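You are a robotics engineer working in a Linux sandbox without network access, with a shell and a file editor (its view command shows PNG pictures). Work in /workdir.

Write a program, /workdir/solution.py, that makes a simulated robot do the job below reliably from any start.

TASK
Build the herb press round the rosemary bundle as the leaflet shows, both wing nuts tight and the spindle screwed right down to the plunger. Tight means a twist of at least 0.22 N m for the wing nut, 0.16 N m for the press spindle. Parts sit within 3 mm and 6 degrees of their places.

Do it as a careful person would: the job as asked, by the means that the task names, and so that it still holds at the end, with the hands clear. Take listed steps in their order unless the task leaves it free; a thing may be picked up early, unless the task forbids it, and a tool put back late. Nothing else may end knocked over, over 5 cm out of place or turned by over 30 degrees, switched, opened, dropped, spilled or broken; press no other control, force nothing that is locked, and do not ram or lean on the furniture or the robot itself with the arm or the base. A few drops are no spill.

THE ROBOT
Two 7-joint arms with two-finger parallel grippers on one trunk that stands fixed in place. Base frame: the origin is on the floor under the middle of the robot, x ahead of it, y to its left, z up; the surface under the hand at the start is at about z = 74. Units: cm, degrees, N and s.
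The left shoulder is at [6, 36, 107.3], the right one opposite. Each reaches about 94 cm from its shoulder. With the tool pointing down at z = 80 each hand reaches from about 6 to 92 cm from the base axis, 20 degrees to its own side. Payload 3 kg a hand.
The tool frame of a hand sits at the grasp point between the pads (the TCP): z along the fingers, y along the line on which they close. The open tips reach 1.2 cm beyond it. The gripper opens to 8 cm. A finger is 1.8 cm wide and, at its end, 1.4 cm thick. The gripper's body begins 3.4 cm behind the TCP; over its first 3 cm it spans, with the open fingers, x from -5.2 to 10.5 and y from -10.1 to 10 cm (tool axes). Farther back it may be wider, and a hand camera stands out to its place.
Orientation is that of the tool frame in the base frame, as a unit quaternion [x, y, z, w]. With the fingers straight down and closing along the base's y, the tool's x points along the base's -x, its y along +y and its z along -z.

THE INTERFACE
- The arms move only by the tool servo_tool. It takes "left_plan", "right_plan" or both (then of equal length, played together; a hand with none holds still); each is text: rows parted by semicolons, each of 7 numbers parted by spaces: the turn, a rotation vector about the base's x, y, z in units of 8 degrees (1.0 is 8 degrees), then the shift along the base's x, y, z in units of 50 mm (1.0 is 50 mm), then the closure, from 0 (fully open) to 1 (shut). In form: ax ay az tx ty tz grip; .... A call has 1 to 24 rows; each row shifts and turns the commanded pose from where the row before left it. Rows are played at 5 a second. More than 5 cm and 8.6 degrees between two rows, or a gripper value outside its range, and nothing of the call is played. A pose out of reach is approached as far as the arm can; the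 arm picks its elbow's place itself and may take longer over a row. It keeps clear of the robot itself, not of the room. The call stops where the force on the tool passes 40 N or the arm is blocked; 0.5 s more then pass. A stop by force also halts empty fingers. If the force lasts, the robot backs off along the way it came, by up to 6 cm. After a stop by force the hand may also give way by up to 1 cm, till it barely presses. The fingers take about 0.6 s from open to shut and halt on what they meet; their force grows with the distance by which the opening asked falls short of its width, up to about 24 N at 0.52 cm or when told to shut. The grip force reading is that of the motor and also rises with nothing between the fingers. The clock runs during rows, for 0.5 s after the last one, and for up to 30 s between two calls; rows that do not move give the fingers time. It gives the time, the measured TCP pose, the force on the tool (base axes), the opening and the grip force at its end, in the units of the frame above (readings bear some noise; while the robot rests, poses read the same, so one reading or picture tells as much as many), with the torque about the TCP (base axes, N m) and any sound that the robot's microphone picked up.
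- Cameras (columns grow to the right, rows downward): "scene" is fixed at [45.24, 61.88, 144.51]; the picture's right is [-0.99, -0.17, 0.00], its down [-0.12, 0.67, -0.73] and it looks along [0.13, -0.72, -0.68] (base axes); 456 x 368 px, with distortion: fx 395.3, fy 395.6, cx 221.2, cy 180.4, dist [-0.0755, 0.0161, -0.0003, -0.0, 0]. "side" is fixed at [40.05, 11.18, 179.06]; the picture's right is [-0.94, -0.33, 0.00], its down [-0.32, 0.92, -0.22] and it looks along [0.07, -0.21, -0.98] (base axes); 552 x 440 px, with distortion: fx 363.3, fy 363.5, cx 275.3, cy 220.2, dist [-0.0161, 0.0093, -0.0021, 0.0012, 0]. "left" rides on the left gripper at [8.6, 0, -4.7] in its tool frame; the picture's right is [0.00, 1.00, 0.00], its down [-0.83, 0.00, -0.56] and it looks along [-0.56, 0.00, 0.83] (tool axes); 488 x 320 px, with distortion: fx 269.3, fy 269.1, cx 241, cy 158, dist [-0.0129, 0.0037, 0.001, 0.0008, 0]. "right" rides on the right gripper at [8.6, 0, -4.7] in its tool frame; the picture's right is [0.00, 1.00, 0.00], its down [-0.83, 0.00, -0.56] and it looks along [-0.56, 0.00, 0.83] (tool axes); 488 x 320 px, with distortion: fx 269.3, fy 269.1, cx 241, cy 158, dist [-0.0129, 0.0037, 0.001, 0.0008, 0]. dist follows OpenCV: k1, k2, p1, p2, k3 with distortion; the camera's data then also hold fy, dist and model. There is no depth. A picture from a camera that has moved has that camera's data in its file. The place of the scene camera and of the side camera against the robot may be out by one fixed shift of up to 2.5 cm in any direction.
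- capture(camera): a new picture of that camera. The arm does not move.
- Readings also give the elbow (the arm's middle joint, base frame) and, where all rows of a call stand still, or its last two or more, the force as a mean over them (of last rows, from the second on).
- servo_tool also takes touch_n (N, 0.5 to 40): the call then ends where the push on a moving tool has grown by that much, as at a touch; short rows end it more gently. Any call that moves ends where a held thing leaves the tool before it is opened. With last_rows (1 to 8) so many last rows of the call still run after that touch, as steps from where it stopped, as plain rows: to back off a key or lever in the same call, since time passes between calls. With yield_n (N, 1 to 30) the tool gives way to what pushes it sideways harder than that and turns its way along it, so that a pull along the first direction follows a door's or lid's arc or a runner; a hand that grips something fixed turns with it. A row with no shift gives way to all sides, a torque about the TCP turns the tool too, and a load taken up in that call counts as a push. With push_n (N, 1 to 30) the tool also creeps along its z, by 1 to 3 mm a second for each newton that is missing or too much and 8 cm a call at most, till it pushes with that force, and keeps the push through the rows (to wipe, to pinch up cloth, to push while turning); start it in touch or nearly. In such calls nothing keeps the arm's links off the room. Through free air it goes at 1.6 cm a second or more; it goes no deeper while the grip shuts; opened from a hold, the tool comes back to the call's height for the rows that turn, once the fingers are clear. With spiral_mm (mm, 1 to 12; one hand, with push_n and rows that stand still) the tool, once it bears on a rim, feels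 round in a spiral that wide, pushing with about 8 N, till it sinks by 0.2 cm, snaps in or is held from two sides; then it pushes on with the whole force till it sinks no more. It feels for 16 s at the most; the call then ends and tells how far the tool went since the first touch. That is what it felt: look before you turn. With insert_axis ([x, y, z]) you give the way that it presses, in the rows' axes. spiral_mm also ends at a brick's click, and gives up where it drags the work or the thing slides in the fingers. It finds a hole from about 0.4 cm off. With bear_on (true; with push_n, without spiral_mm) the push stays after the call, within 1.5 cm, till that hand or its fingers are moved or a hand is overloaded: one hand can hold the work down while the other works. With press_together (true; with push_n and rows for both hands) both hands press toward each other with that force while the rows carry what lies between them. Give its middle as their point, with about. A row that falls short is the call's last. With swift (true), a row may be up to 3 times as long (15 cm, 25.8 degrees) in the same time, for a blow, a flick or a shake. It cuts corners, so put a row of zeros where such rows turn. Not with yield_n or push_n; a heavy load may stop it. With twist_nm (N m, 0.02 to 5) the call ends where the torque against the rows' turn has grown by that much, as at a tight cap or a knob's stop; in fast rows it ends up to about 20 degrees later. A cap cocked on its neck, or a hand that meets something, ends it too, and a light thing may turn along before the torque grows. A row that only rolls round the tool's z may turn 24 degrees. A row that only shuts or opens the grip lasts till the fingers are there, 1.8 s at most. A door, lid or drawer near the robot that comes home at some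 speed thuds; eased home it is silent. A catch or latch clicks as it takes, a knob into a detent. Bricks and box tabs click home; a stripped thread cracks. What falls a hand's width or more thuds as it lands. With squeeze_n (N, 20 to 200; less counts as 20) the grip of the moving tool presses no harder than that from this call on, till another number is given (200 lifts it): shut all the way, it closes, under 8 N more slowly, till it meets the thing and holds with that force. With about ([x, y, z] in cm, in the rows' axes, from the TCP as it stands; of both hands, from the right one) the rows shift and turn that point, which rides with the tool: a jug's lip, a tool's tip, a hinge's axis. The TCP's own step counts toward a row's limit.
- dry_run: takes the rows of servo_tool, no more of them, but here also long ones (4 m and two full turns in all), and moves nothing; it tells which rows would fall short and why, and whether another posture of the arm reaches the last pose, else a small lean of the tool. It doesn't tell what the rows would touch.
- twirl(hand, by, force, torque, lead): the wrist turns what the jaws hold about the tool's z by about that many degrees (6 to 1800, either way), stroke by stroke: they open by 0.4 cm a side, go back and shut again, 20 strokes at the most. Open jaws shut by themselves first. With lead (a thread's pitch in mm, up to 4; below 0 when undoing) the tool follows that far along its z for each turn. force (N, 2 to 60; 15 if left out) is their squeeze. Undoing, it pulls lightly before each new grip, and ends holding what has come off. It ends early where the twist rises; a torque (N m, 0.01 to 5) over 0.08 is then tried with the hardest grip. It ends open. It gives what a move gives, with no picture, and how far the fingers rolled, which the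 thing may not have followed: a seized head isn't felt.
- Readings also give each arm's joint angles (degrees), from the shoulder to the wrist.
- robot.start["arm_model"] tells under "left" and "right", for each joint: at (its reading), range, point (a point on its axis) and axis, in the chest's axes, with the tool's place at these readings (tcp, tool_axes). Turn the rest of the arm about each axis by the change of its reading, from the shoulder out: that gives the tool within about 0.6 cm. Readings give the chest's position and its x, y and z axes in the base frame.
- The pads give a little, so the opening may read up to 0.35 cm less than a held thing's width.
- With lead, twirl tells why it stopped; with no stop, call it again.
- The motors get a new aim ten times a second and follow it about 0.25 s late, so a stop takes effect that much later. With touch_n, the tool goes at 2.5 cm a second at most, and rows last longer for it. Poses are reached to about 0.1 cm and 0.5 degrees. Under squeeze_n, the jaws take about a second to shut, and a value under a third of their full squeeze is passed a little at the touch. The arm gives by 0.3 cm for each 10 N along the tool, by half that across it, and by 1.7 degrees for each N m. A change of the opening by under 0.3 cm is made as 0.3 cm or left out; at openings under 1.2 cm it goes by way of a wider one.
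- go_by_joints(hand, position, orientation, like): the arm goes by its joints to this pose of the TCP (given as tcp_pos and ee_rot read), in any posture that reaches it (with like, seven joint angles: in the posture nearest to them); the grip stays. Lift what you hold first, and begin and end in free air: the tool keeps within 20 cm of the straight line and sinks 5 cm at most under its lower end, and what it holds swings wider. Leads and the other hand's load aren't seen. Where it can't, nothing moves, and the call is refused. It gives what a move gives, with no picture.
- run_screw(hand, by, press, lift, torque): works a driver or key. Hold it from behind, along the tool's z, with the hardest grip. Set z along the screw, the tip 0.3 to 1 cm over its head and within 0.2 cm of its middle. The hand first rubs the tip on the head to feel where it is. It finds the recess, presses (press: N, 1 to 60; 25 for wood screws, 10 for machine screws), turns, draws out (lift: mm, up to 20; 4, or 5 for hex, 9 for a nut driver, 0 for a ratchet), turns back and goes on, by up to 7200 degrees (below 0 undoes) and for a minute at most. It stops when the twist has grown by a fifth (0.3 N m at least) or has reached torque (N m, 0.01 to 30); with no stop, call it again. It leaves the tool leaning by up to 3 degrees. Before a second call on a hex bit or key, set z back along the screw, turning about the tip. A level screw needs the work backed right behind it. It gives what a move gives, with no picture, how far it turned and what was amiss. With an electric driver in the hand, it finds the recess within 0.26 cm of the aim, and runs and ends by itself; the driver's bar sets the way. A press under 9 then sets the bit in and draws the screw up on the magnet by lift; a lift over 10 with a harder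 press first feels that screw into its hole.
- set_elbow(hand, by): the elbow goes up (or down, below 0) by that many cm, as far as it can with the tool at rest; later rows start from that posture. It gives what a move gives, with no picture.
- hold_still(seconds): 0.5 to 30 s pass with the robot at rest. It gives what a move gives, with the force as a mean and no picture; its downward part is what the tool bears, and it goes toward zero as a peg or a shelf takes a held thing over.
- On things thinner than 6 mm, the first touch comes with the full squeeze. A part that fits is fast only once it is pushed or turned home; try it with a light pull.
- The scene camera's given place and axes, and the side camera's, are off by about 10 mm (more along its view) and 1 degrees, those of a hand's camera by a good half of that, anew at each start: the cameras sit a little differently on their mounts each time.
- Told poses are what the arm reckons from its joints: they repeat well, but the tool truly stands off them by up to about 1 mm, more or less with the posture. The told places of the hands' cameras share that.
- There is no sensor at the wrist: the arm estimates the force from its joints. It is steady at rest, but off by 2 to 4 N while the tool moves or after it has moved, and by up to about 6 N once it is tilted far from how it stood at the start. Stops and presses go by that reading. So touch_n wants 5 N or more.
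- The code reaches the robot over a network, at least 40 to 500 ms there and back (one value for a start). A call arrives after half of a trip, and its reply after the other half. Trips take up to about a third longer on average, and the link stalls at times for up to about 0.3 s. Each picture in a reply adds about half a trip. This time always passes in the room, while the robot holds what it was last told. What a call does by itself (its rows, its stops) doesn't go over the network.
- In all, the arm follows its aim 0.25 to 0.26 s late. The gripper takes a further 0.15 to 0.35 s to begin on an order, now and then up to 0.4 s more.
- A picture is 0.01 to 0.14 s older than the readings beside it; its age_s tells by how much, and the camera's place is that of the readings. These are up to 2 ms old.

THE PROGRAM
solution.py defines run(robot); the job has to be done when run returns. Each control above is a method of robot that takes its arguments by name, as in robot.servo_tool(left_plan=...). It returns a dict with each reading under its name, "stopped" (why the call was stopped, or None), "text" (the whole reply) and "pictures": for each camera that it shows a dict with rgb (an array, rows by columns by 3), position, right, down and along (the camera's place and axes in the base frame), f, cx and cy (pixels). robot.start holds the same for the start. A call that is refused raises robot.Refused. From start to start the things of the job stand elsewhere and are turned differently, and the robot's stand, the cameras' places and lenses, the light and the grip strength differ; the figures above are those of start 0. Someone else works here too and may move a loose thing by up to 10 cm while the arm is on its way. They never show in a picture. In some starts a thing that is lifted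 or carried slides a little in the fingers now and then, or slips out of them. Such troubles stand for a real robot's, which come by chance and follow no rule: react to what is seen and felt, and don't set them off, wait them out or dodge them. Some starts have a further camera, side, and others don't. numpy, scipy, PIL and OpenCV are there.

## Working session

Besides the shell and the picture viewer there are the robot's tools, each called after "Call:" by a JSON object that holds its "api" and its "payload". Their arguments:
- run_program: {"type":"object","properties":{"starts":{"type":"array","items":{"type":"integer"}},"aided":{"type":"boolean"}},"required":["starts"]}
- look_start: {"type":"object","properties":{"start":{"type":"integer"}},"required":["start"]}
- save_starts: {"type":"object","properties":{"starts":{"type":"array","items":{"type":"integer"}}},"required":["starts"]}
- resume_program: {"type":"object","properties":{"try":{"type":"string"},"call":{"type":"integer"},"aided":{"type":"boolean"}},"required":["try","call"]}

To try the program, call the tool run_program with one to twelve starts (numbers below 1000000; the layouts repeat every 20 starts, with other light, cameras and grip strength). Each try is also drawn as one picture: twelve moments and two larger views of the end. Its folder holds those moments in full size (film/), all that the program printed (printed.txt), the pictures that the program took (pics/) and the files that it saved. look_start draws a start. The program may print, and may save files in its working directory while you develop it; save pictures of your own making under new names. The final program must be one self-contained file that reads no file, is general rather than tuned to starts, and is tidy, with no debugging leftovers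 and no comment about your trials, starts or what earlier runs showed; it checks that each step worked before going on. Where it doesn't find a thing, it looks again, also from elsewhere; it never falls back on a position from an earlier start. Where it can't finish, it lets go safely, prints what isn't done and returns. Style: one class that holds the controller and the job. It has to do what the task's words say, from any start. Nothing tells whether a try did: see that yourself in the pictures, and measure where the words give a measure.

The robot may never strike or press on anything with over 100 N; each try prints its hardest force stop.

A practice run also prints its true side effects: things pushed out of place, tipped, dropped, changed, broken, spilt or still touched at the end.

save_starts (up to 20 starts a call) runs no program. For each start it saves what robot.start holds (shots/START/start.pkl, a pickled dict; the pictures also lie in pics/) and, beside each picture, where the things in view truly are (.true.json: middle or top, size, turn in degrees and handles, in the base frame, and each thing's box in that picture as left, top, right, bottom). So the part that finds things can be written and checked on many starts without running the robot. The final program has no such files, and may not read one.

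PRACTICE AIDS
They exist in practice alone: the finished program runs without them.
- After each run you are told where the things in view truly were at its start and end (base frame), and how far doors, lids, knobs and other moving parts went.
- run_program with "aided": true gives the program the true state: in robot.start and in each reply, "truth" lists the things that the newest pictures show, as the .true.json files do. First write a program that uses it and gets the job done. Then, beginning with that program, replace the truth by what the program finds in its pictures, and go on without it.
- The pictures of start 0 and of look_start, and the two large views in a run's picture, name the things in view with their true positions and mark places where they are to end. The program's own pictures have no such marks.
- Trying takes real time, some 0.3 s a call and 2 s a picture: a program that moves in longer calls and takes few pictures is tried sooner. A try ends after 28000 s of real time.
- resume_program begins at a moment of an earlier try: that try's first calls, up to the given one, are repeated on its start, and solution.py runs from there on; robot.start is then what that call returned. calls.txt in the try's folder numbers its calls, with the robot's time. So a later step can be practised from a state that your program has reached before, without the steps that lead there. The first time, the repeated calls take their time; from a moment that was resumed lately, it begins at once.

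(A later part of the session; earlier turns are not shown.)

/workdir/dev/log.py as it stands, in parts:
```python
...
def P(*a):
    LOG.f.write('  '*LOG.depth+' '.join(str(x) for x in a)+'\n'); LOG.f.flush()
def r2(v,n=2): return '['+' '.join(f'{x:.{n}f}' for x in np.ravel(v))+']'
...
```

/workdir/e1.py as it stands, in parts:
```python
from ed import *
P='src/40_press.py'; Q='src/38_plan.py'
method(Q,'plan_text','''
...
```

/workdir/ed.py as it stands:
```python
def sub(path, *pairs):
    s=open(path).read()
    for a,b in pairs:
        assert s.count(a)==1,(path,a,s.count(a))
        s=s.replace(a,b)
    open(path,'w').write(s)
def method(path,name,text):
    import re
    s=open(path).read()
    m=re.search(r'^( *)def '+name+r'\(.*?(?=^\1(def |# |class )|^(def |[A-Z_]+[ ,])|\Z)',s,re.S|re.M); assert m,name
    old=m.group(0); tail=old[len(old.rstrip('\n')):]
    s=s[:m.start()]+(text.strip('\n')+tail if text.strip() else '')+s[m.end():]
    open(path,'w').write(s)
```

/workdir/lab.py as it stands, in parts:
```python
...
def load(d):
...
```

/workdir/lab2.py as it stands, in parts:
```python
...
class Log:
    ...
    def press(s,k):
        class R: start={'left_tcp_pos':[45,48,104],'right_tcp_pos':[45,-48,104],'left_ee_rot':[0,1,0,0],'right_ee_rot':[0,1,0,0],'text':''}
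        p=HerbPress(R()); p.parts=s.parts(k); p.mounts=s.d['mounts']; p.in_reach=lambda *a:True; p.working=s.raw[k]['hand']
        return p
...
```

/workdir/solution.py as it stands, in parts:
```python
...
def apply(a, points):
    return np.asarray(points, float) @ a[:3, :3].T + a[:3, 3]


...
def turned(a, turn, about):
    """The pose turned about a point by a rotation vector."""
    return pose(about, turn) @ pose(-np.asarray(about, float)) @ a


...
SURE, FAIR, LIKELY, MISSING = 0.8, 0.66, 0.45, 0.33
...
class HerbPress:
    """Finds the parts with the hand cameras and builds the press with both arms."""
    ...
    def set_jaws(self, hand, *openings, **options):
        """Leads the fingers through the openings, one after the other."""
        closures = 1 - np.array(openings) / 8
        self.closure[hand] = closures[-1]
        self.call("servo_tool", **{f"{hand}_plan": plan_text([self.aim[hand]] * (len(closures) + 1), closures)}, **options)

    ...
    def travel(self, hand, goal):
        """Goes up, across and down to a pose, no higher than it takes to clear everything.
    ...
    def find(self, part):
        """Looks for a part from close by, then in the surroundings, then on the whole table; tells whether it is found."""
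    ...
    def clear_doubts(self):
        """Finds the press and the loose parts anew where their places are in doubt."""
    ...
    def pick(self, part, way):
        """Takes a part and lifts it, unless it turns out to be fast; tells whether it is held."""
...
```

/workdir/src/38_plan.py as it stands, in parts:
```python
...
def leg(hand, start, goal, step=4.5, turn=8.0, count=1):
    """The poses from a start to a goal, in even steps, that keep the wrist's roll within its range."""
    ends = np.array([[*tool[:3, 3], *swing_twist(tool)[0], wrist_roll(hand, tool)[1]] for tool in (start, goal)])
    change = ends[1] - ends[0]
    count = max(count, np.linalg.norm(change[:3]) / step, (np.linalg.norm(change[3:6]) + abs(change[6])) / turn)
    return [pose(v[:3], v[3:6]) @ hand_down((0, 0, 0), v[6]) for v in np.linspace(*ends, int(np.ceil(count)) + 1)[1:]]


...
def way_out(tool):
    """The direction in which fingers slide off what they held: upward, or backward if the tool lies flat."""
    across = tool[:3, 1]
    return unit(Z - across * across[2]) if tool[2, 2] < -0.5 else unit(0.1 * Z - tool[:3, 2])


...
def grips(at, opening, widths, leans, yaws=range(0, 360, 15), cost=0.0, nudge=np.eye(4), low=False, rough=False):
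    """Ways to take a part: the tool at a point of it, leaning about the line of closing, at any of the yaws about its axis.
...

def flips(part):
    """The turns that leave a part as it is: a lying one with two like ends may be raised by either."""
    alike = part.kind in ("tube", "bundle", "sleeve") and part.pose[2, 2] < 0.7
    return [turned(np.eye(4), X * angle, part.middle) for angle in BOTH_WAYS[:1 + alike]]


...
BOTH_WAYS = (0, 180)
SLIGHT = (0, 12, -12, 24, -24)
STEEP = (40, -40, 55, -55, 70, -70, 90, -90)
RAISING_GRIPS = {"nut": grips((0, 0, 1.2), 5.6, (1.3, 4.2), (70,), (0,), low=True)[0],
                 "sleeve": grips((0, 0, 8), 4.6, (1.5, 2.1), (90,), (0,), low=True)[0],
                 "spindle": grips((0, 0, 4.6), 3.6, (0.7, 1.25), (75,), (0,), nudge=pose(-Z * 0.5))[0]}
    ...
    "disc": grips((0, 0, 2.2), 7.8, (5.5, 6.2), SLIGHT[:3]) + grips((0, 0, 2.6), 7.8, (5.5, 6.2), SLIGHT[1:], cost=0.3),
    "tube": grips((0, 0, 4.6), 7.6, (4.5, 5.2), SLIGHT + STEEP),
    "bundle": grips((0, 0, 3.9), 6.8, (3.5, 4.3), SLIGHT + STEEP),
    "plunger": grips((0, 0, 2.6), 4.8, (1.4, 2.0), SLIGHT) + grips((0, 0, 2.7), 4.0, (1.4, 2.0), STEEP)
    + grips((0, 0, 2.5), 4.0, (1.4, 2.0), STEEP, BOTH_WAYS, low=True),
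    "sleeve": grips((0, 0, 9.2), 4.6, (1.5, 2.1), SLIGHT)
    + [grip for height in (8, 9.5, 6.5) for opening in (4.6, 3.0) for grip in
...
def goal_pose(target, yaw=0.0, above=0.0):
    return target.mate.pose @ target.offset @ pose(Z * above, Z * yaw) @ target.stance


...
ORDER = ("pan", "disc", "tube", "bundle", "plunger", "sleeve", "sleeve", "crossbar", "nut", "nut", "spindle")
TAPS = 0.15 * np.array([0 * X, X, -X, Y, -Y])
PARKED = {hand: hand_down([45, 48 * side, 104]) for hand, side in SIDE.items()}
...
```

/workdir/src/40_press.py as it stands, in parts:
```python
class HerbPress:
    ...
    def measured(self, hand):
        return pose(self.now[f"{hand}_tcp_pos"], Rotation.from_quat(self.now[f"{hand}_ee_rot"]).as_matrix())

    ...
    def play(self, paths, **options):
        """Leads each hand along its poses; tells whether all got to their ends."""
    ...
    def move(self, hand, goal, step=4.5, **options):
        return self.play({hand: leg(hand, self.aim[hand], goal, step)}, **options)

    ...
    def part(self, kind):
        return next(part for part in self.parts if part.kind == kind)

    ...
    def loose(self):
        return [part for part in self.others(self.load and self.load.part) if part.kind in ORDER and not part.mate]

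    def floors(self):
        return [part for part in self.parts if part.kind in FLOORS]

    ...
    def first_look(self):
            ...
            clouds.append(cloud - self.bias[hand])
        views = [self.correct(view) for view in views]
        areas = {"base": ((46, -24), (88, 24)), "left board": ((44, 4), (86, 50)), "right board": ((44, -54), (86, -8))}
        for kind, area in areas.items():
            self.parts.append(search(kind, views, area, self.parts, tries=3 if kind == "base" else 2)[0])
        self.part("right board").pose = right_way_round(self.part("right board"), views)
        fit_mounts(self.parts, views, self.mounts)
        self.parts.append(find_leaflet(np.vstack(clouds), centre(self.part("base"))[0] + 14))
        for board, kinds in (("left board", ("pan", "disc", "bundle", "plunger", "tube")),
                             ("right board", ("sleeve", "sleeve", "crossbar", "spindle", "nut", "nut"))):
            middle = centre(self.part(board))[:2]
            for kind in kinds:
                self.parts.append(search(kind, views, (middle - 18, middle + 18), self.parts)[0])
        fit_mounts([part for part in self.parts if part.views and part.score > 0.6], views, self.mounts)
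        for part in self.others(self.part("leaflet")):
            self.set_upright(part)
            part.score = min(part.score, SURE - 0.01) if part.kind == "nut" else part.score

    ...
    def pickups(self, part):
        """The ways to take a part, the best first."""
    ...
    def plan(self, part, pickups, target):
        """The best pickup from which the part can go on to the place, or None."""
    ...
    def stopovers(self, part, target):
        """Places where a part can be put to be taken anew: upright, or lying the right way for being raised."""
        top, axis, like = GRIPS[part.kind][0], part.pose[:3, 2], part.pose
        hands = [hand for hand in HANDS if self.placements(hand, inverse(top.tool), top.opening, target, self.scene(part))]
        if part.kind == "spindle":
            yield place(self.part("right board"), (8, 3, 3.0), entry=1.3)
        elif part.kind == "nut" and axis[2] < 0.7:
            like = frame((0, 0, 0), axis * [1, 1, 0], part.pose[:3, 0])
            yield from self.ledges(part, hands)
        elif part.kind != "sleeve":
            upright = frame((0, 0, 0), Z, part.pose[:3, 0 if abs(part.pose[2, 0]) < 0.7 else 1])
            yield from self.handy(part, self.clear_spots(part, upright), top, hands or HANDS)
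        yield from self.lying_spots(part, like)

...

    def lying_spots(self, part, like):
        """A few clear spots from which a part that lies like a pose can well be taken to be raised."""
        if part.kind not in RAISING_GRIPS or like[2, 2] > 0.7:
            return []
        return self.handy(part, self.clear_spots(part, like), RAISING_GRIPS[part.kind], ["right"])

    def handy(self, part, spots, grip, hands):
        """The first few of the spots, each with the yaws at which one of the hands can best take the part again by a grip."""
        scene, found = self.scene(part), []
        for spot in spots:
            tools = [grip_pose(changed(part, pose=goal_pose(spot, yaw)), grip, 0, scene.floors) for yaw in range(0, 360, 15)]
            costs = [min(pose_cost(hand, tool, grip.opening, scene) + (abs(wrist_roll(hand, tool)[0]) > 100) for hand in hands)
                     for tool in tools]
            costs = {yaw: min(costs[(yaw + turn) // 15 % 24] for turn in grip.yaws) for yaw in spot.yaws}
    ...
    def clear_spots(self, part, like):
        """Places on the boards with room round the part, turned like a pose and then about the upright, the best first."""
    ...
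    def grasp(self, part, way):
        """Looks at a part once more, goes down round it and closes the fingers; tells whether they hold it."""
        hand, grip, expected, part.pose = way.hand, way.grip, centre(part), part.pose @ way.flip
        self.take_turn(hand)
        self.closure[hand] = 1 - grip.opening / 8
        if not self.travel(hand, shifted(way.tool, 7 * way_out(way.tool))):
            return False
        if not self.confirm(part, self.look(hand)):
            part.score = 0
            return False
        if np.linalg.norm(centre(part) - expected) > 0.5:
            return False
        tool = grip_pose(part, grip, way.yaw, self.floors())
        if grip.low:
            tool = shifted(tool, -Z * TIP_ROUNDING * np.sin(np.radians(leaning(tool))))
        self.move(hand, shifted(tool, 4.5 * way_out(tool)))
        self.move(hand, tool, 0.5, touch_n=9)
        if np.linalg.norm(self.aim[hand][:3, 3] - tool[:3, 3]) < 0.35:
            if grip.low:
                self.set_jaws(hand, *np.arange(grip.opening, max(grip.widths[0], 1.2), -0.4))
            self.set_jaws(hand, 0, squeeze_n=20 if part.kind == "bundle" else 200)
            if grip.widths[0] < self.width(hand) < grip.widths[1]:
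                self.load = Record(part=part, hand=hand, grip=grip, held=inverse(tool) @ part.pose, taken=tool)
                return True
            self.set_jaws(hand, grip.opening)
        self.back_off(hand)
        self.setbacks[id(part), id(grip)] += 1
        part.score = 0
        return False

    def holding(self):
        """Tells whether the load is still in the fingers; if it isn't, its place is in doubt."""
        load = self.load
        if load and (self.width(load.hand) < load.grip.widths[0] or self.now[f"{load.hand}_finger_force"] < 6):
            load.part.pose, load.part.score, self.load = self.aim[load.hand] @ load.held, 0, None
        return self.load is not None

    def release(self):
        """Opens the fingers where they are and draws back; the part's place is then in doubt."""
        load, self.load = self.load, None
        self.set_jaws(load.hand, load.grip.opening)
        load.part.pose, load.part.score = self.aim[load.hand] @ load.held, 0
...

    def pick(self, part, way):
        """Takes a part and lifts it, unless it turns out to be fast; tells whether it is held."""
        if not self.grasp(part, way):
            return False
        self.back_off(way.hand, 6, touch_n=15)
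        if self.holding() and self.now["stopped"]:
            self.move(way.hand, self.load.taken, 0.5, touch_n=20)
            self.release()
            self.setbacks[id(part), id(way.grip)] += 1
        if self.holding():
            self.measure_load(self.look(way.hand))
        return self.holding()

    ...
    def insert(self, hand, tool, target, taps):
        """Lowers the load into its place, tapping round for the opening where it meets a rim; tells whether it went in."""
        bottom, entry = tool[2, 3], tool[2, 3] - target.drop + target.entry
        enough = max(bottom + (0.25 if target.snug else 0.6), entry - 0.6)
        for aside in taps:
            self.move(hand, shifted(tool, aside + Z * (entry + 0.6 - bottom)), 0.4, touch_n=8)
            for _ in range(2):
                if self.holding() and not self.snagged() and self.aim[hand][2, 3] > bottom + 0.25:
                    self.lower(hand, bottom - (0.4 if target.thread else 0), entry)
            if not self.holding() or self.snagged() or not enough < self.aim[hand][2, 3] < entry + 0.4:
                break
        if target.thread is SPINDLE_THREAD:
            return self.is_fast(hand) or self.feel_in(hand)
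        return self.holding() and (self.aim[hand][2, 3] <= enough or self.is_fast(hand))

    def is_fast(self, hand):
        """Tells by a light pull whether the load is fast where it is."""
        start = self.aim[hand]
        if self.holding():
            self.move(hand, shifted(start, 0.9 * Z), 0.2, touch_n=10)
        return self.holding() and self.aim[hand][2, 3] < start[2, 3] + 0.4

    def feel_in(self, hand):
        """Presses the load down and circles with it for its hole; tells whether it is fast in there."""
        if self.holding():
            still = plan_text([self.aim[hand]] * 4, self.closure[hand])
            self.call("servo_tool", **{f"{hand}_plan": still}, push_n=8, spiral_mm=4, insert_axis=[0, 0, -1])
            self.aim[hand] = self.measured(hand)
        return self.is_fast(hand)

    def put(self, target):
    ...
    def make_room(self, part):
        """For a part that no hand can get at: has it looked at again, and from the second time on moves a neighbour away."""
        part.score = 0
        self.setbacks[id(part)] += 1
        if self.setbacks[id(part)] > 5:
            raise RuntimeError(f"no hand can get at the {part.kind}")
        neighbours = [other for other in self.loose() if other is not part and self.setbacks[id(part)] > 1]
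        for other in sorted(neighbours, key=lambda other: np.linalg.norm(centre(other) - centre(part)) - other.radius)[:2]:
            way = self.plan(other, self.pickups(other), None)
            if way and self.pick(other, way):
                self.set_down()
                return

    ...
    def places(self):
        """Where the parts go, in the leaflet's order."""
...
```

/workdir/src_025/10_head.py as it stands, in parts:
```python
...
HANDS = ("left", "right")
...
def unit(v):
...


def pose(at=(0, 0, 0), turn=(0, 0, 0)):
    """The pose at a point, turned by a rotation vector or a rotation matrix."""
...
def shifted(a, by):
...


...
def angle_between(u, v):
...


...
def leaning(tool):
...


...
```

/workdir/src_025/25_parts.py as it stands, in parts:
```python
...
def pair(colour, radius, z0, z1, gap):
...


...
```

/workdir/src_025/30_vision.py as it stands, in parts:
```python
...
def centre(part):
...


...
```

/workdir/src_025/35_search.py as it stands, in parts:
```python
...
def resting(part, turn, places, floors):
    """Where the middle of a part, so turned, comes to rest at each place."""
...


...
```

```bash
cd /workdir; cp -r src src_032; python - <<'E'
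from ed import *
sub('src/38_plan.py',('''    + grips((0, 0, 2.5), 4.0, (1.4, 2.0), STEEP, BOTH_WAYS, low=True),
''','''    + grips((0, 0, 2.6), 4.0, (1.4, 2.0), (70, -70, 90, -90, 105, -105), BOTH_WAYS, 1, low=True, rough=True)
    + grips((0, 0, 0.4), 6.0, (3.7, 4.5), (90, -90, 115, -115, 140, -140), BOTH_WAYS, 5, rough=True),
'''))
sub('src/40_press.py',
('''        """A few clear spots from which a part that lies like a pose can well be taken to be raised."""
        if part.kind not in RAISING_GRIPS or like[2, 2] > 0.7:
            return []
        return self.handy(part, self.clear_spots(part, like), RAISING_GRIPS[part.kind], ["right"])
''','''        """A few clear spots from which a part that lies like a pose can well be taken to be raised.

        The plunger is put down so steeply that it tips onto its foot.
        """
        axis = like[:3, 2]
        if axis[2] < 0.7 and part.kind in RAISING_GRIPS:
            return self.handy(part, self.clear_spots(part, like), RAISING_GRIPS[part.kind], ["right"])
        if axis[2] < 0.7 and part.kind == "plunger":
            turns = [unit(np.cross(axis, Z)) * (angle_between(axis, Z) - tilt) for tilt in (25, 40, 52)]
            return [spot for turn in turns for spot in self.clear_spots(part, pose(turn=turn) @ like)[:3]]
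        return []
'''),
('''        self.move(hand, shifted(tool, 4.5 * way_out(tool)))
        self.move(hand, tool, 0.5, touch_n=9)
''','''        above, near = (shifted(tool, out * way_out(tool)) for out in (4.5, 0.6))
        self.move(hand, above)
        self.play({hand: leg(hand, above, near, 0.5) + leg(hand, near, tool, 0.2 if grip.low else 0.5)}, touch_n=9)
'''),
('''        enough = max(bottom + (0.25 if target.snug else 0.6), entry - 0.6)
''','''        enough = np.inf if self.load.grip.rough else max(bottom + (0.25 if target.snug else 0.6), entry - 0.6)
'''),
('''        return self.holding() and self.aim[hand][2, 3] < start[2, 3] + 0.4
''','''        return self.holding() and np.linalg.norm((self.aim[hand] - start)[:3, 3]) < 0.4
'''),
('''        """Presses the load down and circles with it for its hole; tells whether it is fast in there."""
''','''        """Presses the load down and circles with it for its hole; tells whether it sits in there."""
'''),
('''            self.aim[hand] = self.measured(hand)
        return self.is_fast(hand)
''','''            self.aim[hand] = self.measured(hand)
        return self.holding() and ("two sides" in self.now["text"] or self.is_fast(hand))
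'''),
('''        neighbours = [other for other in self.loose() if other is not part and self.setbacks[id(part)] > 1]
        for other in sorted(neighbours, key=lambda other: np.linalg.norm(centre(other) - centre(part)) - other.radius)[:2]:
            way = self.plan(other, self.pickups(other), None)
''','''        neighbours = [(np.linalg.norm(centre(other) - centre(part)) - other.radius, other) for other in self.loose() if other is not part]
        for gap, other in sorted(neighbours, key=lambda pair: pair[0])[:2]:
            way = self.setbacks[id(part)] > 1 and gap < 15 and self.plan(other, self.pickups(other), None)
'''),
('''            self.release()
        tube.score, bundle.score = 1.0, 0
        return True
''','''            self.release()
            bundle.pose = shifted(bundle.pose, -off / 2)
        tube.score, bundle.views = 1.0, []
        return True
'''),
)
E
time python t64.py '032_*' 3 plunger:115 2>&1 | cut -c1-150
```

```text
032_start302 plunger:115 [51.1 20.4 75.5] yaw -176 gap 6.6 OK  rough l105:6.3>brd0.1 l12:0.9>0.5
032_start302 plunger:115 [63.2 18.6 75.5] yaw -142 gap 1.9 BAD NOWAY
032_start300 plunger:115 [70.5 9.9 76.3] yaw -124 gap 9.1 BAD rough l-105:6.0>brd0.2 rough l-105:5.7>brd0.2 rough l-105:5.7>brd0.2 rough l-105:5.7>brd
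032_start302 plunger:115 [57.9 26.4 76.3] yaw 9 gap 10.7 OK  rough l-90:5.2>brd0.2 l-24:0.7>1.8
032_start300 plunger:115 [67.0 13.4 76.3] yaw -129 gap 11.7 OK  rough l-90:5.0>brd0.3 l-24:0.7>1.9
032_start304 plunger:115 [66.9 7.9 75.5] yaw -14 gap 5.7 OK  rough l-105:9.6>brd0.0 rough l-90:6.2>brd0.2 l70:1.9>0.7
032_start300 plunger:115 [71.1 10.7 76.3] yaw -120 gap 10.0 OK  rough l-105:5.7>brd0.0 rough l-90:5.4>brd0.3 l-24:1.4>1.9
032_start304 plunger:115 [53.6 3.7 75.5] yaw -8 gap 0.5 OK  rough r140:8.6>brd0.1 rough l90:6.4>brd0.1 l:0.2>0.3
032_start305 plunger:115 [61.3 -4.9 75.5] yaw 55 gap 0.4 OK  rough l105:5.9>brd0.2 l-12:0.4>0.6
032_start304 plunger:115 [66.1 6.4 75.5] yaw 75 gap 4.0 OK  rough l-90:5.3>brd0.2 l-24:0.7>1.8
032_start305 plunger:115 [58.3 6.1 76.3] yaw 29 gap 7.4 OK  rough l-90:5.0>brd0.3 l-24:0.7>1.8
032_start307 plunger:115 [72.0 12.1 75.5] yaw 138 gap 1.0 BAD NOWAY
032_start307 plunger:115 [69.5 19.7 76.3] yaw -46 gap 7.1 OK  rough l-105:5.7>brd0.0 rough l-90:5.1>brd0.2 l-24:1.0>1.8
032_start305 plunger:115 [64.3 -4.5 75.5] yaw -170 gap 3.0 OK  rough r140:10.2>brd0.3 rough r90:5.1>brd0.6 r:0.1>0.2
032_start307 plunger:115 [66.7 17.5 76.3] yaw -127 gap 5.2 OK  rough l-90:6.3>brd0.3 l-24:0.7>1.8
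032_start310 plunger:115 [71.6 -4.0 75.5] yaw 1 gap 0.8 BAD NOWAY
032_start309 plunger:115 [64.7 9.6 75.5] yaw -2 gap 3.0 OK  rough l-90:4.9>brd0.2 l-12:1.6>0.5
032_start310 plunger:115 [70.8 5.0 76.3] yaw 100 gap 9.0 OK  rough l90:5.2>brd0.4 l:0.1>0.4
032_start310 plunger:115 [91.0 3.3 75.5] yaw -24 gap 4.4 BAD NOWAY
032_start309 plunger:115 [56.1 6.3 75.5] yaw -93 gap 0.8 OK  rough l-115:7.9>brd0.0 rough l-90:7.0>brd0.2 l-12:0.4>0.5
032_start313 plunger:115 [76.5 34.9 75.5] yaw -101 gap 8.0 OK  rough l-105:8.5>brd0.0 rough l-90:5.2>brd0.2 l55:1.8>1.2
032_start313 plunger:115 [61.8 23.2 75.5] yaw 37 gap 2.2 OK  rough l-90:5.0>brd0.2 l-24:0.8>1.7
032_start309 plunger:115 [56.4 11.2 75.5] yaw -112 gap 5.2 OK  rough l-105:5.8>brd0.2 rough l-90:4.9>brd0.3 l-12:0.4>0.5
032_start313 plunger:115 [64.4 21.3 75.5] yaw 4 gap 2.0 OK  rough l-90:4.9>brd0.2 l-24:1.2>1.7
032_start315 plunger:115 [80.7 26.5 76.3] yaw -167 gap 13.7 OK  rough l115:8.0>brd0.1 rough l90:7.4>brd0.7 l-12:0.8>0.5
032_start314 plunger:115 [76.2 9.6 75.5] yaw 177 gap 7.7 BAD rough l115:9.8>brd0.0 rough l115:7.9>brd0.0 rough l115:7.9>brd0.0 rough l115:7.9>brd0.0 L
032_start315 plunger:115 [88.7 16.3 75.5] yaw -92 gap 5.9 BAD NOWAY
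032_start315 plunger:115 [89.0 19.7 75.5] yaw 132 gap 4.9 BAD NOWAY
032_start314 plunger:115 [72.8 9.3 75.5] yaw 104 gap 4.2 OK  rough l105:7.3>brd0.5 l-12:0.9>0.5
032_start314 plunger:115 [69.0 9.9 75.5] yaw 133 gap 1.4 BAD NOWAY
032_start317 plunger:115 [69.8 18.5 75.5] yaw -114 gap 1.2 OK  rough l-115:7.9>brd0.0 rough l-90:6.6>brd0.2 l-12:1.7>0.6
032_start317 plunger:115 [68.9 33.6 76.3] yaw -130 gap 13.8 OK  rough l-90:5.0>brd0.2 l-12:0.6>0.6
032_start319 plunger:115 [76.8 30.3 76.3] yaw -14 gap 5.9 BAD rough l-105:5.9>brd0.1 rough l-105:5.8>brd0.1 rough l-105:5.8>brd0.1 rough l-105:5.8>brd
032_start317 plunger:115 [69.8 32.1 76.3] yaw -14 gap 13.8 OK  rough l-90:4.9>brd0.2 l-12:0.9>0.6
032_start319 plunger:115 [64.1 17.8 75.5] yaw 41 gap 0.8 OK  rough l-90:5.2>brd0.2 l-24:0.7>1.7
032_start319 plunger:115 [71.2 35.1 76.3] yaw 27 gap 10.1 OK  rough l-90:5.1>brd0.2 l-12:0.4>0.6
real	1m27.411s
user	2m46.436s
sys	0m1.247s
```

```bash
cd /workdir; python - <<'E'
from ed import *
sub('src/38_plan.py',('''    + grips((0, 0, 2.6), 4.0, (1.4, 2.0), (70, -70, 90, -90, 105, -105), BOTH_WAYS, 1, low=True, rough=True)
    + grips((0, 0, 0.4), 6.0, (3.7, 4.5), (90, -90, 115, -115, 140, -140), BOTH_WAYS, 5, rough=True),
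''','''    + [RAISING_GRIPS["plunger"]] + grips((0, 0, 2.6), 4.0, (1.4, 2.0), (-70, -90, 105), BOTH_WAYS, 1, low=True, rough=True)
    + grips((0, 0, 0.4), 6.0, (3.7, 4.5), (90, -90, 115, -115, 140, -140), BOTH_WAYS, 6, rough=True)
    + [grip for skew in (-90, 90) for grip in
       grips((0, 0, 0.4), 2.2, (0.5, 1.1), (90,), range(-30, 31, 15), 6, pose(-Z * 2.3, Z * skew), rough=True)],
'''),
('''                 "sleeve": grips((0, 0, 8)''','''                 "plunger": grips((0, 0, 2.6), 4.0, (1.4, 2.0), (90,), (0,), low=True, rough=True)[0],
                 "sleeve": grips((0, 0, 8)'''))
method('src/40_press.py','lying_spots','''    def lying_spots(self, part, like):
        """A few clear spots from which a part that lies like a pose can well be taken to be raised.

        For the plunger, the first are those where it is put down so steeply that it tips onto its foot.
        """
        axis, tipping = like[:3, 2], part.kind == "plunger"
        if part.kind not in RAISING_GRIPS or axis[2] > 0.7:
            return []
        turns = [unit(np.cross(axis, Z)) * (angle_between(axis, Z) - tilt) for tilt in (25, 40, 52) if tipping]
        steep = [spot for turn in turns for spot in self.clear_spots(part, pose(turn=turn) @ like)[:3]]
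        return steep + self.handy(part, self.clear_spots(part, like), RAISING_GRIPS[part.kind], HANDS if tipping else ["right"])
''')
E
time python t64.py '032_*' 3 plunger:115 2>&1 | cut -c1-150 | grep -v "OK  rough [lr][-0-9]*:[0-9.]*>brd[0-9.]* [lr]"
```

```text
032_start310 plunger:115 [71.6 -4.0 75.5] yaw 1 gap 0.8 BAD NOWAY
032_start310 plunger:115 [91.0 3.3 75.5] yaw -24 gap 4.4 BAD NOWAY
032_start315 plunger:115 [88.7 16.3 75.5] yaw -92 gap 5.9 BAD NOWAY
real	1m46.954s
user	3m27.313s
sys	0m1.540s
```

```bash
cd /workdir; time python t64.py '032_*' 2 pan:0 disc:0 tube:90 bundle:90 sleeve:90 > /tmp/t64a.txt 2>&1; awk '{print $2, ($0~/ OK /?"ok":"bad")}' /tmp/t64a.txt | sort | uniq -c; grep -v " OK " /tmp/t64a.txt | cut -c1-170
```

```text
      4 bundle:90 bad
     20 bundle:90 ok
     24 disc:0 ok
     24 pan:0 ok
      2 sleeve:90 bad
     46 sleeve:90 ok
      2 tube:90 bad
     22 tube:90 ok
032_start302 bundle:90 [60.9 19.3 76.0] yaw -37 gap 1.9 BAD NOWAY
032_start302 bundle:90 [58.7 31.1 76.8] yaw -153 gap 0.8 BAD NOWAY
032_start307 tube:90 [79.3 19.8 77.3] yaw -119 gap 0.2 BAD rough l-90:7.4>brd0.9 rough l90:3.1>brd0.2 rough l90:3.1>brd0.2 rough l90:3.1>brd0.2 LOOP
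032_start310 bundle:90 [66.8 -2.7 76.0] yaw 110 gap 0.3 BAD NOWAY
032_start310 sleeve:90 [79.1 -21.5 74.9] yaw -149 gap 3.3 BAD NOWAY
032_start310 sleeve:90 [84.9 -40.2 75.7] yaw 56 gap 0.2 BAD NOWAY
032_start317 bundle:90 [66.9 20.3 76.0] yaw 160 gap 2.0 BAD NOWAY
032_start319 tube:90 [64.2 44.8 77.3] yaw 42 gap 0.3 BAD NOWAY
real	2m10.851s
user	4m12.691s
sys	0m1.959s
```

```bash
cd /workdir; python - <<'E'
from ed import *
sub('src/38_plan.py',
('''def flips(part):''','''def cramped_grips(radius, length):
    """Rough grips for a cylinder that lies close to other things: high on its sides, or on its two ends."""
    middle = (0, 0, length / 2)
    ends = [grip for skew in (-90, 90) for grip in
            grips(middle, length + 1, (length - 0.6, length + 0.3), (90,), (0, -20, 20), 5, pose(-Z * (radius - 0.5), Z * skew), rough=True)]
    return ends + grips(middle, 2 * radius + 1, (2 * radius - 0.6, 2 * radius + 0.3), (90, -90, 70, -70), BOTH_WAYS, 4, pose(-Z * 0.7), rough=True)


def flips(part):'''),
('''RAISING_GRIPS = {"nut"''','''RAISING_GRIPS = {"tube": grips((0, 0, 4.6), 7.6, (4.5, 5.2), (-55,), (180,))[0],
                 "bundle": grips((0, 0, 3.9), 6.8, (3.5, 4.3), (-55,), (180,))[0],
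                 "nut"'''),
('''SLIGHT + STEEP),
    "bundle": grips((0, 0, 3.9), 6.8, (3.5, 4.3), SLIGHT + STEEP),''','''SLIGHT + STEEP) + cramped_grips(2.5, 6),
    "bundle": grips((0, 0, 3.9), 6.8, (3.5, 4.3), SLIGHT + STEEP) + cramped_grips(2.0, 5),'''))
E
grep -n "def handy" -A14 src/40_press.py; cat > t68.py <<'E'
from t55 import *
import collections
# which grips raise a lying tube/bundle?
L=Log('032_start307'); p=L.press(16)
for kind,T in zip(ORDER,p.places()):
    part=next(q for q in p.loose() if q.kind==kind)
    if kind in('tube','bundle'):
        for yaw in range(0,180,20):
            turn=(pose(turn=Z*yaw)@pose(turn=X*90))[:3,:3]; c=resting(part,turn,centre(p.part('left board'))[None,:2]+[-6,-8],p.floors())[0]
            part.pose=pose(c-turn@part.middle,turn); keep=p.parts; p.parts=[q for q in p.parts if q is part or q.mate or q.kind not in ORDER]
            w=p.plan(part,p.pickups(part),T); p.parts=keep
            print(kind,yaw,w and (w.hand,w.grip.lean,w.yaw,round(w.cost,1),round(leaning(w.tool))))
    part.pose=goal_pose(T); part.mate=T.mate
E
python t68.py
```

```text
418:    def handy(self, part, spots, grip, hands):
419-        """The first few of the spots, each with the yaws at which one of the hands can best take the part again by a grip."""
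420-        scene, found = self.scene(part), []
421-        for spot in spots:
422-            tools = [grip_pose(changed(part, pose=goal_pose(spot, yaw)), grip, 0, scene.floors) for yaw in range(0, 360, 15)]
423-            costs = [min(pose_cost(hand, tool, grip.opening, scene) + (abs(wrist_roll(hand, tool)[0]) > 100) for hand in hands)
424-                     for tool in tools]
425-            costs = {yaw: min(costs[(yaw + turn) // 15 % 24] for turn in grip.yaws) for yaw in spot.yaws}
426-            least = max(min(costs.values()), 0.5)
427-            found.append((least, changed(spot, yaws=[yaw for yaw in costs if costs[yaw] < least + 0.5])))
428-            if sum(cost < 1 for cost, _ in found) == 4:
429-                break
430-        return [spot for _, spot in sorted(found, key=lambda pair: pair[0])[:4] if spot.yaws]
431-
432-    def clear_spots(self, part, like):
tube 0 None
tube 20 ('right', -55, 180, np.float64(9.4), 35)
tube 40 None
tube 60 ('right', -55, 180, np.float64(9.6), 35)
tube 80 ('right', -55, 180, np.float64(7.0), 35)
tube 100 ('right', -55, 180, np.float64(7.5), 35)
tube 120 ('right', 70, 0, np.float64(7.0), 20)
tube 140 ('right', 70, 0, np.float64(7.0), 20)
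tube 160 ('right', 70, 0, np.float64(6.9), 20)
bundle 0 None
bundle 20 ('right', -55, 180, np.float64(8.3), 35)
bundle 40 None
bundle 60 ('right', -55, 180, np.float64(8.1), 35)
bundle 80 ('right', -55, 180, np.float64(5.3), 35)
bundle 100 ('right', 70, 0, np.float64(5.5), 20)
bundle 120 ('right', 70, 0, np.float64(5.5), 20)
bundle 140 ('right', 70, 0, np.float64(5.5), 20)
bundle 160 ('right', 70, 0, np.float64(5.4), 20)
```

```bash
cd /workdir; python - <<'E'
from ed import *
sub('src/38_plan.py',
('''(4.5, 5.2), (-55,), (180,))[0]''','''(4.5, 5.2), (70,), (0,))[0]'''),
('''(3.5, 4.3), (-55,), (180,))[0]''','''(3.5, 4.3), (70,), (0,))[0]'''))
sub('src/40_press.py',
('''        axis, tipping = like[:3, 2], part.kind == "plunger"
''','''        axis, hands = like[:3, 2], HANDS if part.kind in BOARD_LOADS["left board"] else ["right"]
'''),
('''for tilt in (25, 40, 52) if tipping]''','''for tilt in (25, 40, 52) if part.kind == "plunger"]'''),
('''RAISING_GRIPS[part.kind], HANDS if tipping else ["right"])''','''RAISING_GRIPS[part.kind], hands)'''),
('''        for board, kinds in (("left board", ("pan", "disc", "bundle", "plunger", "tube")),
                             ("right board", ("sleeve", "sleeve", "crossbar", "spindle", "nut", "nut"))):
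''','''        for board, kinds in BOARD_LOADS.items():
'''))
sub('src/38_plan.py',('''TAPS = 0.15''','''BOARD_LOADS = {"left board": ("pan", "disc", "bundle", "plunger", "tube"),
               "right board": ("sleeve", "sleeve", "crossbar", "spindle", "nut", "nut")}
TAPS = 0.15'''))
E
time python t64.py '032_*' 3 tube:90 bundle:90 > /tmp/t64a.txt 2>&1; awk '{print $2, ($0~/ OK /?"ok":"bad")}' /tmp/t64a.txt | sort | uniq -c; grep -E "BAD|rough|brd" /tmp/t64a.txt | cut -c1-170
```

```text
      1 bundle:90 bad
     35 bundle:90 ok
     36 tube:90 ok
032_start300 tube:90 [57.7 18.3 77.3] yaw -179 gap 6.1 OK  l70:4.1>brd0.4 l:0.1>0.3
032_start302 tube:90 [53.5 14.9 76.5] yaw 22 gap 0.6 OK  rough l90:7.0>brd0.7 r-55:8.3>1.4
032_start302 bundle:90 [56.5 30.6 76.8] yaw 123 gap 1.1 OK  l70:2.3>brd0.1 l:0.0>0.1
032_start302 bundle:90 [61.2 37.3 76.8] yaw 53 gap 5.1 OK  l70:2.1>brd0.3 l:0.0>0.1
032_start300 tube:90 [60.2 7.5 77.3] yaw 96 gap 0.2 OK  rough l-90:3.1>brd0.1 r-40:3.1>brd0.7 l:0.4>0.3
032_start300 tube:90 [67.7 27.8 77.3] yaw -124 gap 2.6 OK  l-40:2.1>brd0.2 l:0.1>0.3
032_start304 bundle:90 [73.7 8.6 76.0] yaw -17 gap 3.4 OK  rough l-90:6.1>brd0.3 l70:2.4>0.6
032_start300 bundle:90 [68.9 2.3 76.0] yaw 103 gap 0.3 OK  l70:2.9>brd1.5 l:0.0>0.2
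032_start304 bundle:90 [78.1 7.0 76.0] yaw 3 gap 7.2 OK  rough l70:6.3>brd0.2 l70:2.1>0.6
032_start300 bundle:90 [69.3 9.7 76.8] yaw 110 gap 1.5 OK  rough l-90:4.5>brd0.2 l70:2.7>brd1.3 l:0.0>0.2
032_start300 bundle:90 [76.9 21.5 76.0] yaw -120 gap 8.7 OK  l70:3.4>brd1.3 l:0.0>0.2
032_start307 tube:90 [80.5 22.9 77.3] yaw -162 gap 1.5 OK  rough l-90:3.2>brd0.9 l70:4.3>brd1.3 l:0.4>0.1
032_start309 bundle:90 [63.3 10.0 76.0] yaw -171 gap 2.6 OK  rough l-70:6.5>brd0.2 r70:5.0>0.7
032_start307 tube:90 [80.8 21.7 77.3] yaw 28 gap 2.0 OK  l90:3.2>brd0.7 l70:3.9>brd1.1 l:0.4>0.1
032_start307 tube:90 [69.3 32.0 77.3] yaw 81 gap 2.7 OK  l-40:2.5>brd0.2 l:0.1>0.1
032_start310 bundle:90 [84.7 8.7 76.8] yaw -24 gap 0.5 BAD NOWAY
032_start307 bundle:90 [76.8 24.5 76.8] yaw -140 gap 1.6 OK  l70:2.4>brd0.4 l:0.0>0.1
032_start307 bundle:90 [73.6 9.9 76.0] yaw 18 gap 0.5 OK  rough l90:7.6>brd0.3 l70:2.6>brd1.7 l:0.4>0.1
032_start314 tube:90 [65.9 32.7 77.3] yaw -118 gap 3.8 OK  l-40:2.8>brd0.2 l:0.1>0.1
032_start315 tube:90 [78.0 42.9 77.3] yaw -167 gap 5.0 OK  l70:3.8>brd0.4 l:0.1>0.1
032_start315 tube:90 [71.2 41.4 77.3] yaw -173 gap 10.2 OK  l70:3.8>brd0.3 l:0.1>0.1
032_start314 tube:90 [57.6 18.8 77.3] yaw -125 gap 7.2 OK  l-40:2.1>brd0.3 l:0.1>0.1
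032_start315 tube:90 [77.3 30.2 77.3] yaw -14 gap 4.7 OK  l70:3.8>brd2.7 l:0.1>0.1
032_start314 tube:90 [66.1 32.4 77.3] yaw 104 gap 4.0 OK  l-40:2.8>brd0.2 l:0.1>0.1
032_start315 bundle:90 [72.9 19.7 76.0] yaw -73 gap 3.7 OK  l70:2.0>brd0.3 l:0.0>0.1
032_start314 bundle:90 [66.4 19.7 76.8] yaw -53 gap 5.8 OK  l70:2.0>brd0.2 l:0.0>0.1
032_start315 bundle:90 [81.2 30.0 76.8] yaw -46 gap 3.3 OK  l70:2.0>brd0.9 l:0.0>0.1
032_start315 bundle:90 [82.1 31.8 76.8] yaw -73 gap 3.7 OK  l-40:1.6>brd0.2 l:0.0>0.1
032_start314 bundle:90 [70.1 4.3 76.0] yaw 114 gap 0.2 OK  rough l90:7.3>brd0.4 l70:2.2>brd0.2 l:0.0>0.1
032_start317 bundle:90 [61.3 20.5 76.0] yaw 156 gap 1.2 OK  rough l90:7.0>brd0.1 l-55:1.8>1.0
032_start314 bundle:90 [69.5 20.5 76.8] yaw -166 gap 4.4 OK  l70:2.2>brd0.3 l:0.0>0.1
032_start317 bundle:90 [69.3 23.2 76.0] yaw 31 gap 4.8 OK  rough l90:6.2>brd0.0 l70:2.4>0.6
032_start319 tube:90 [56.1 19.1 76.5] yaw -170 gap 2.0 OK  rough l-90:6.7>brd0.6 l-55:3.3>1.7
real	1m36.140s
user	3m5.128s
sys	0m1.002s
```

```bash
cd /workdir; cat > dev/zdrop.py <<'E'


_install = HerbPress.install
class Enough(Exception): pass
def install(self, part, target):
    if part.kind == 'nut': raise Enough('enough')
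    rng = np.random.default_rng(int(abs(centre(part)[0]) * 1000))
    if part.kind != 'pan' and not (part.kind == 'sleeve' and self.undone[1] == 'sleeve'):
        self.clear_doubts()
        if part.score >= SURE or self.find(part):
            way = self.plan(part, self.pickups(part), target)
            if way and self.pick(part, way):
                hand = way.hand; start = self.aim[hand]
                goal = apply(goal_pose(target), part.middle); s = rng.uniform(0.1, 0.5)
                at = start[:3, 3] * (1 - s) + goal * s
                tilt = part.kind in ('tube', 'bundle', 'plunger')
                at[2] = max(start[2, 3], 88) + rng.uniform(0, 3 if tilt else 6)
                end = pose(at, start[:3, :3])
                if tilt: end = turned(end, end[:3, 1] * rng.choice([-1, 1]) * 50, at)
                self.travel(hand, pose(at, start[:3, :3])); 
                if self.holding():
                    self.move(hand, end)
                    P('DROP', part.kind, r2(at))
                    self.set_jaws(hand, 8); self.holding()
                    if self.load: self.load.part.pose, self.load.part.score, self.load = self.aim[hand] @ self.load.held, 0, None
                    self.move(hand, pose(at + 3 * Z, start[:3, :3]))
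    return _install(self, part, target)
HerbPress.install = install
E
cat build.py; python build.py 'src/*.py' dev/log.py dev/zdrop.py; python -c "import ast;ast.parse(open('solution.py').read())"; tail -30 solution.py | head -8
```

```text
import sys,glob
parts=sys.argv[1:]
out=''
for p in parts:
    for f in sorted(glob.glob(p)): out+=open(f).read()
open('solution.py','w').write(out)
compile(out,'solution.py','exec')
        print('t',s.now['time_s'],'real',round(time.time()-LOG.t0),'MB',resource.getrusage(resource.RUSAGE_SELF).ru_maxrss//1024)
        pickle.dump(dict(views=LOG.views,bias=s.bias,mounts=s.mounts,white=s.white,leaflet=[{**vars(p),'solids':[vars(x) for x in p.solids]} for p in s.parts if p.kind=='leaflet'][0],parts=[(p.kind,p.pose,p.mate is not None) for p in s.parts]),open('log.pkl','wb'))


_install = HerbPress.install
class Enough(Exception): pass
def install(self, part, target):
    if part.kind == 'nut': raise Enough('enough')
```

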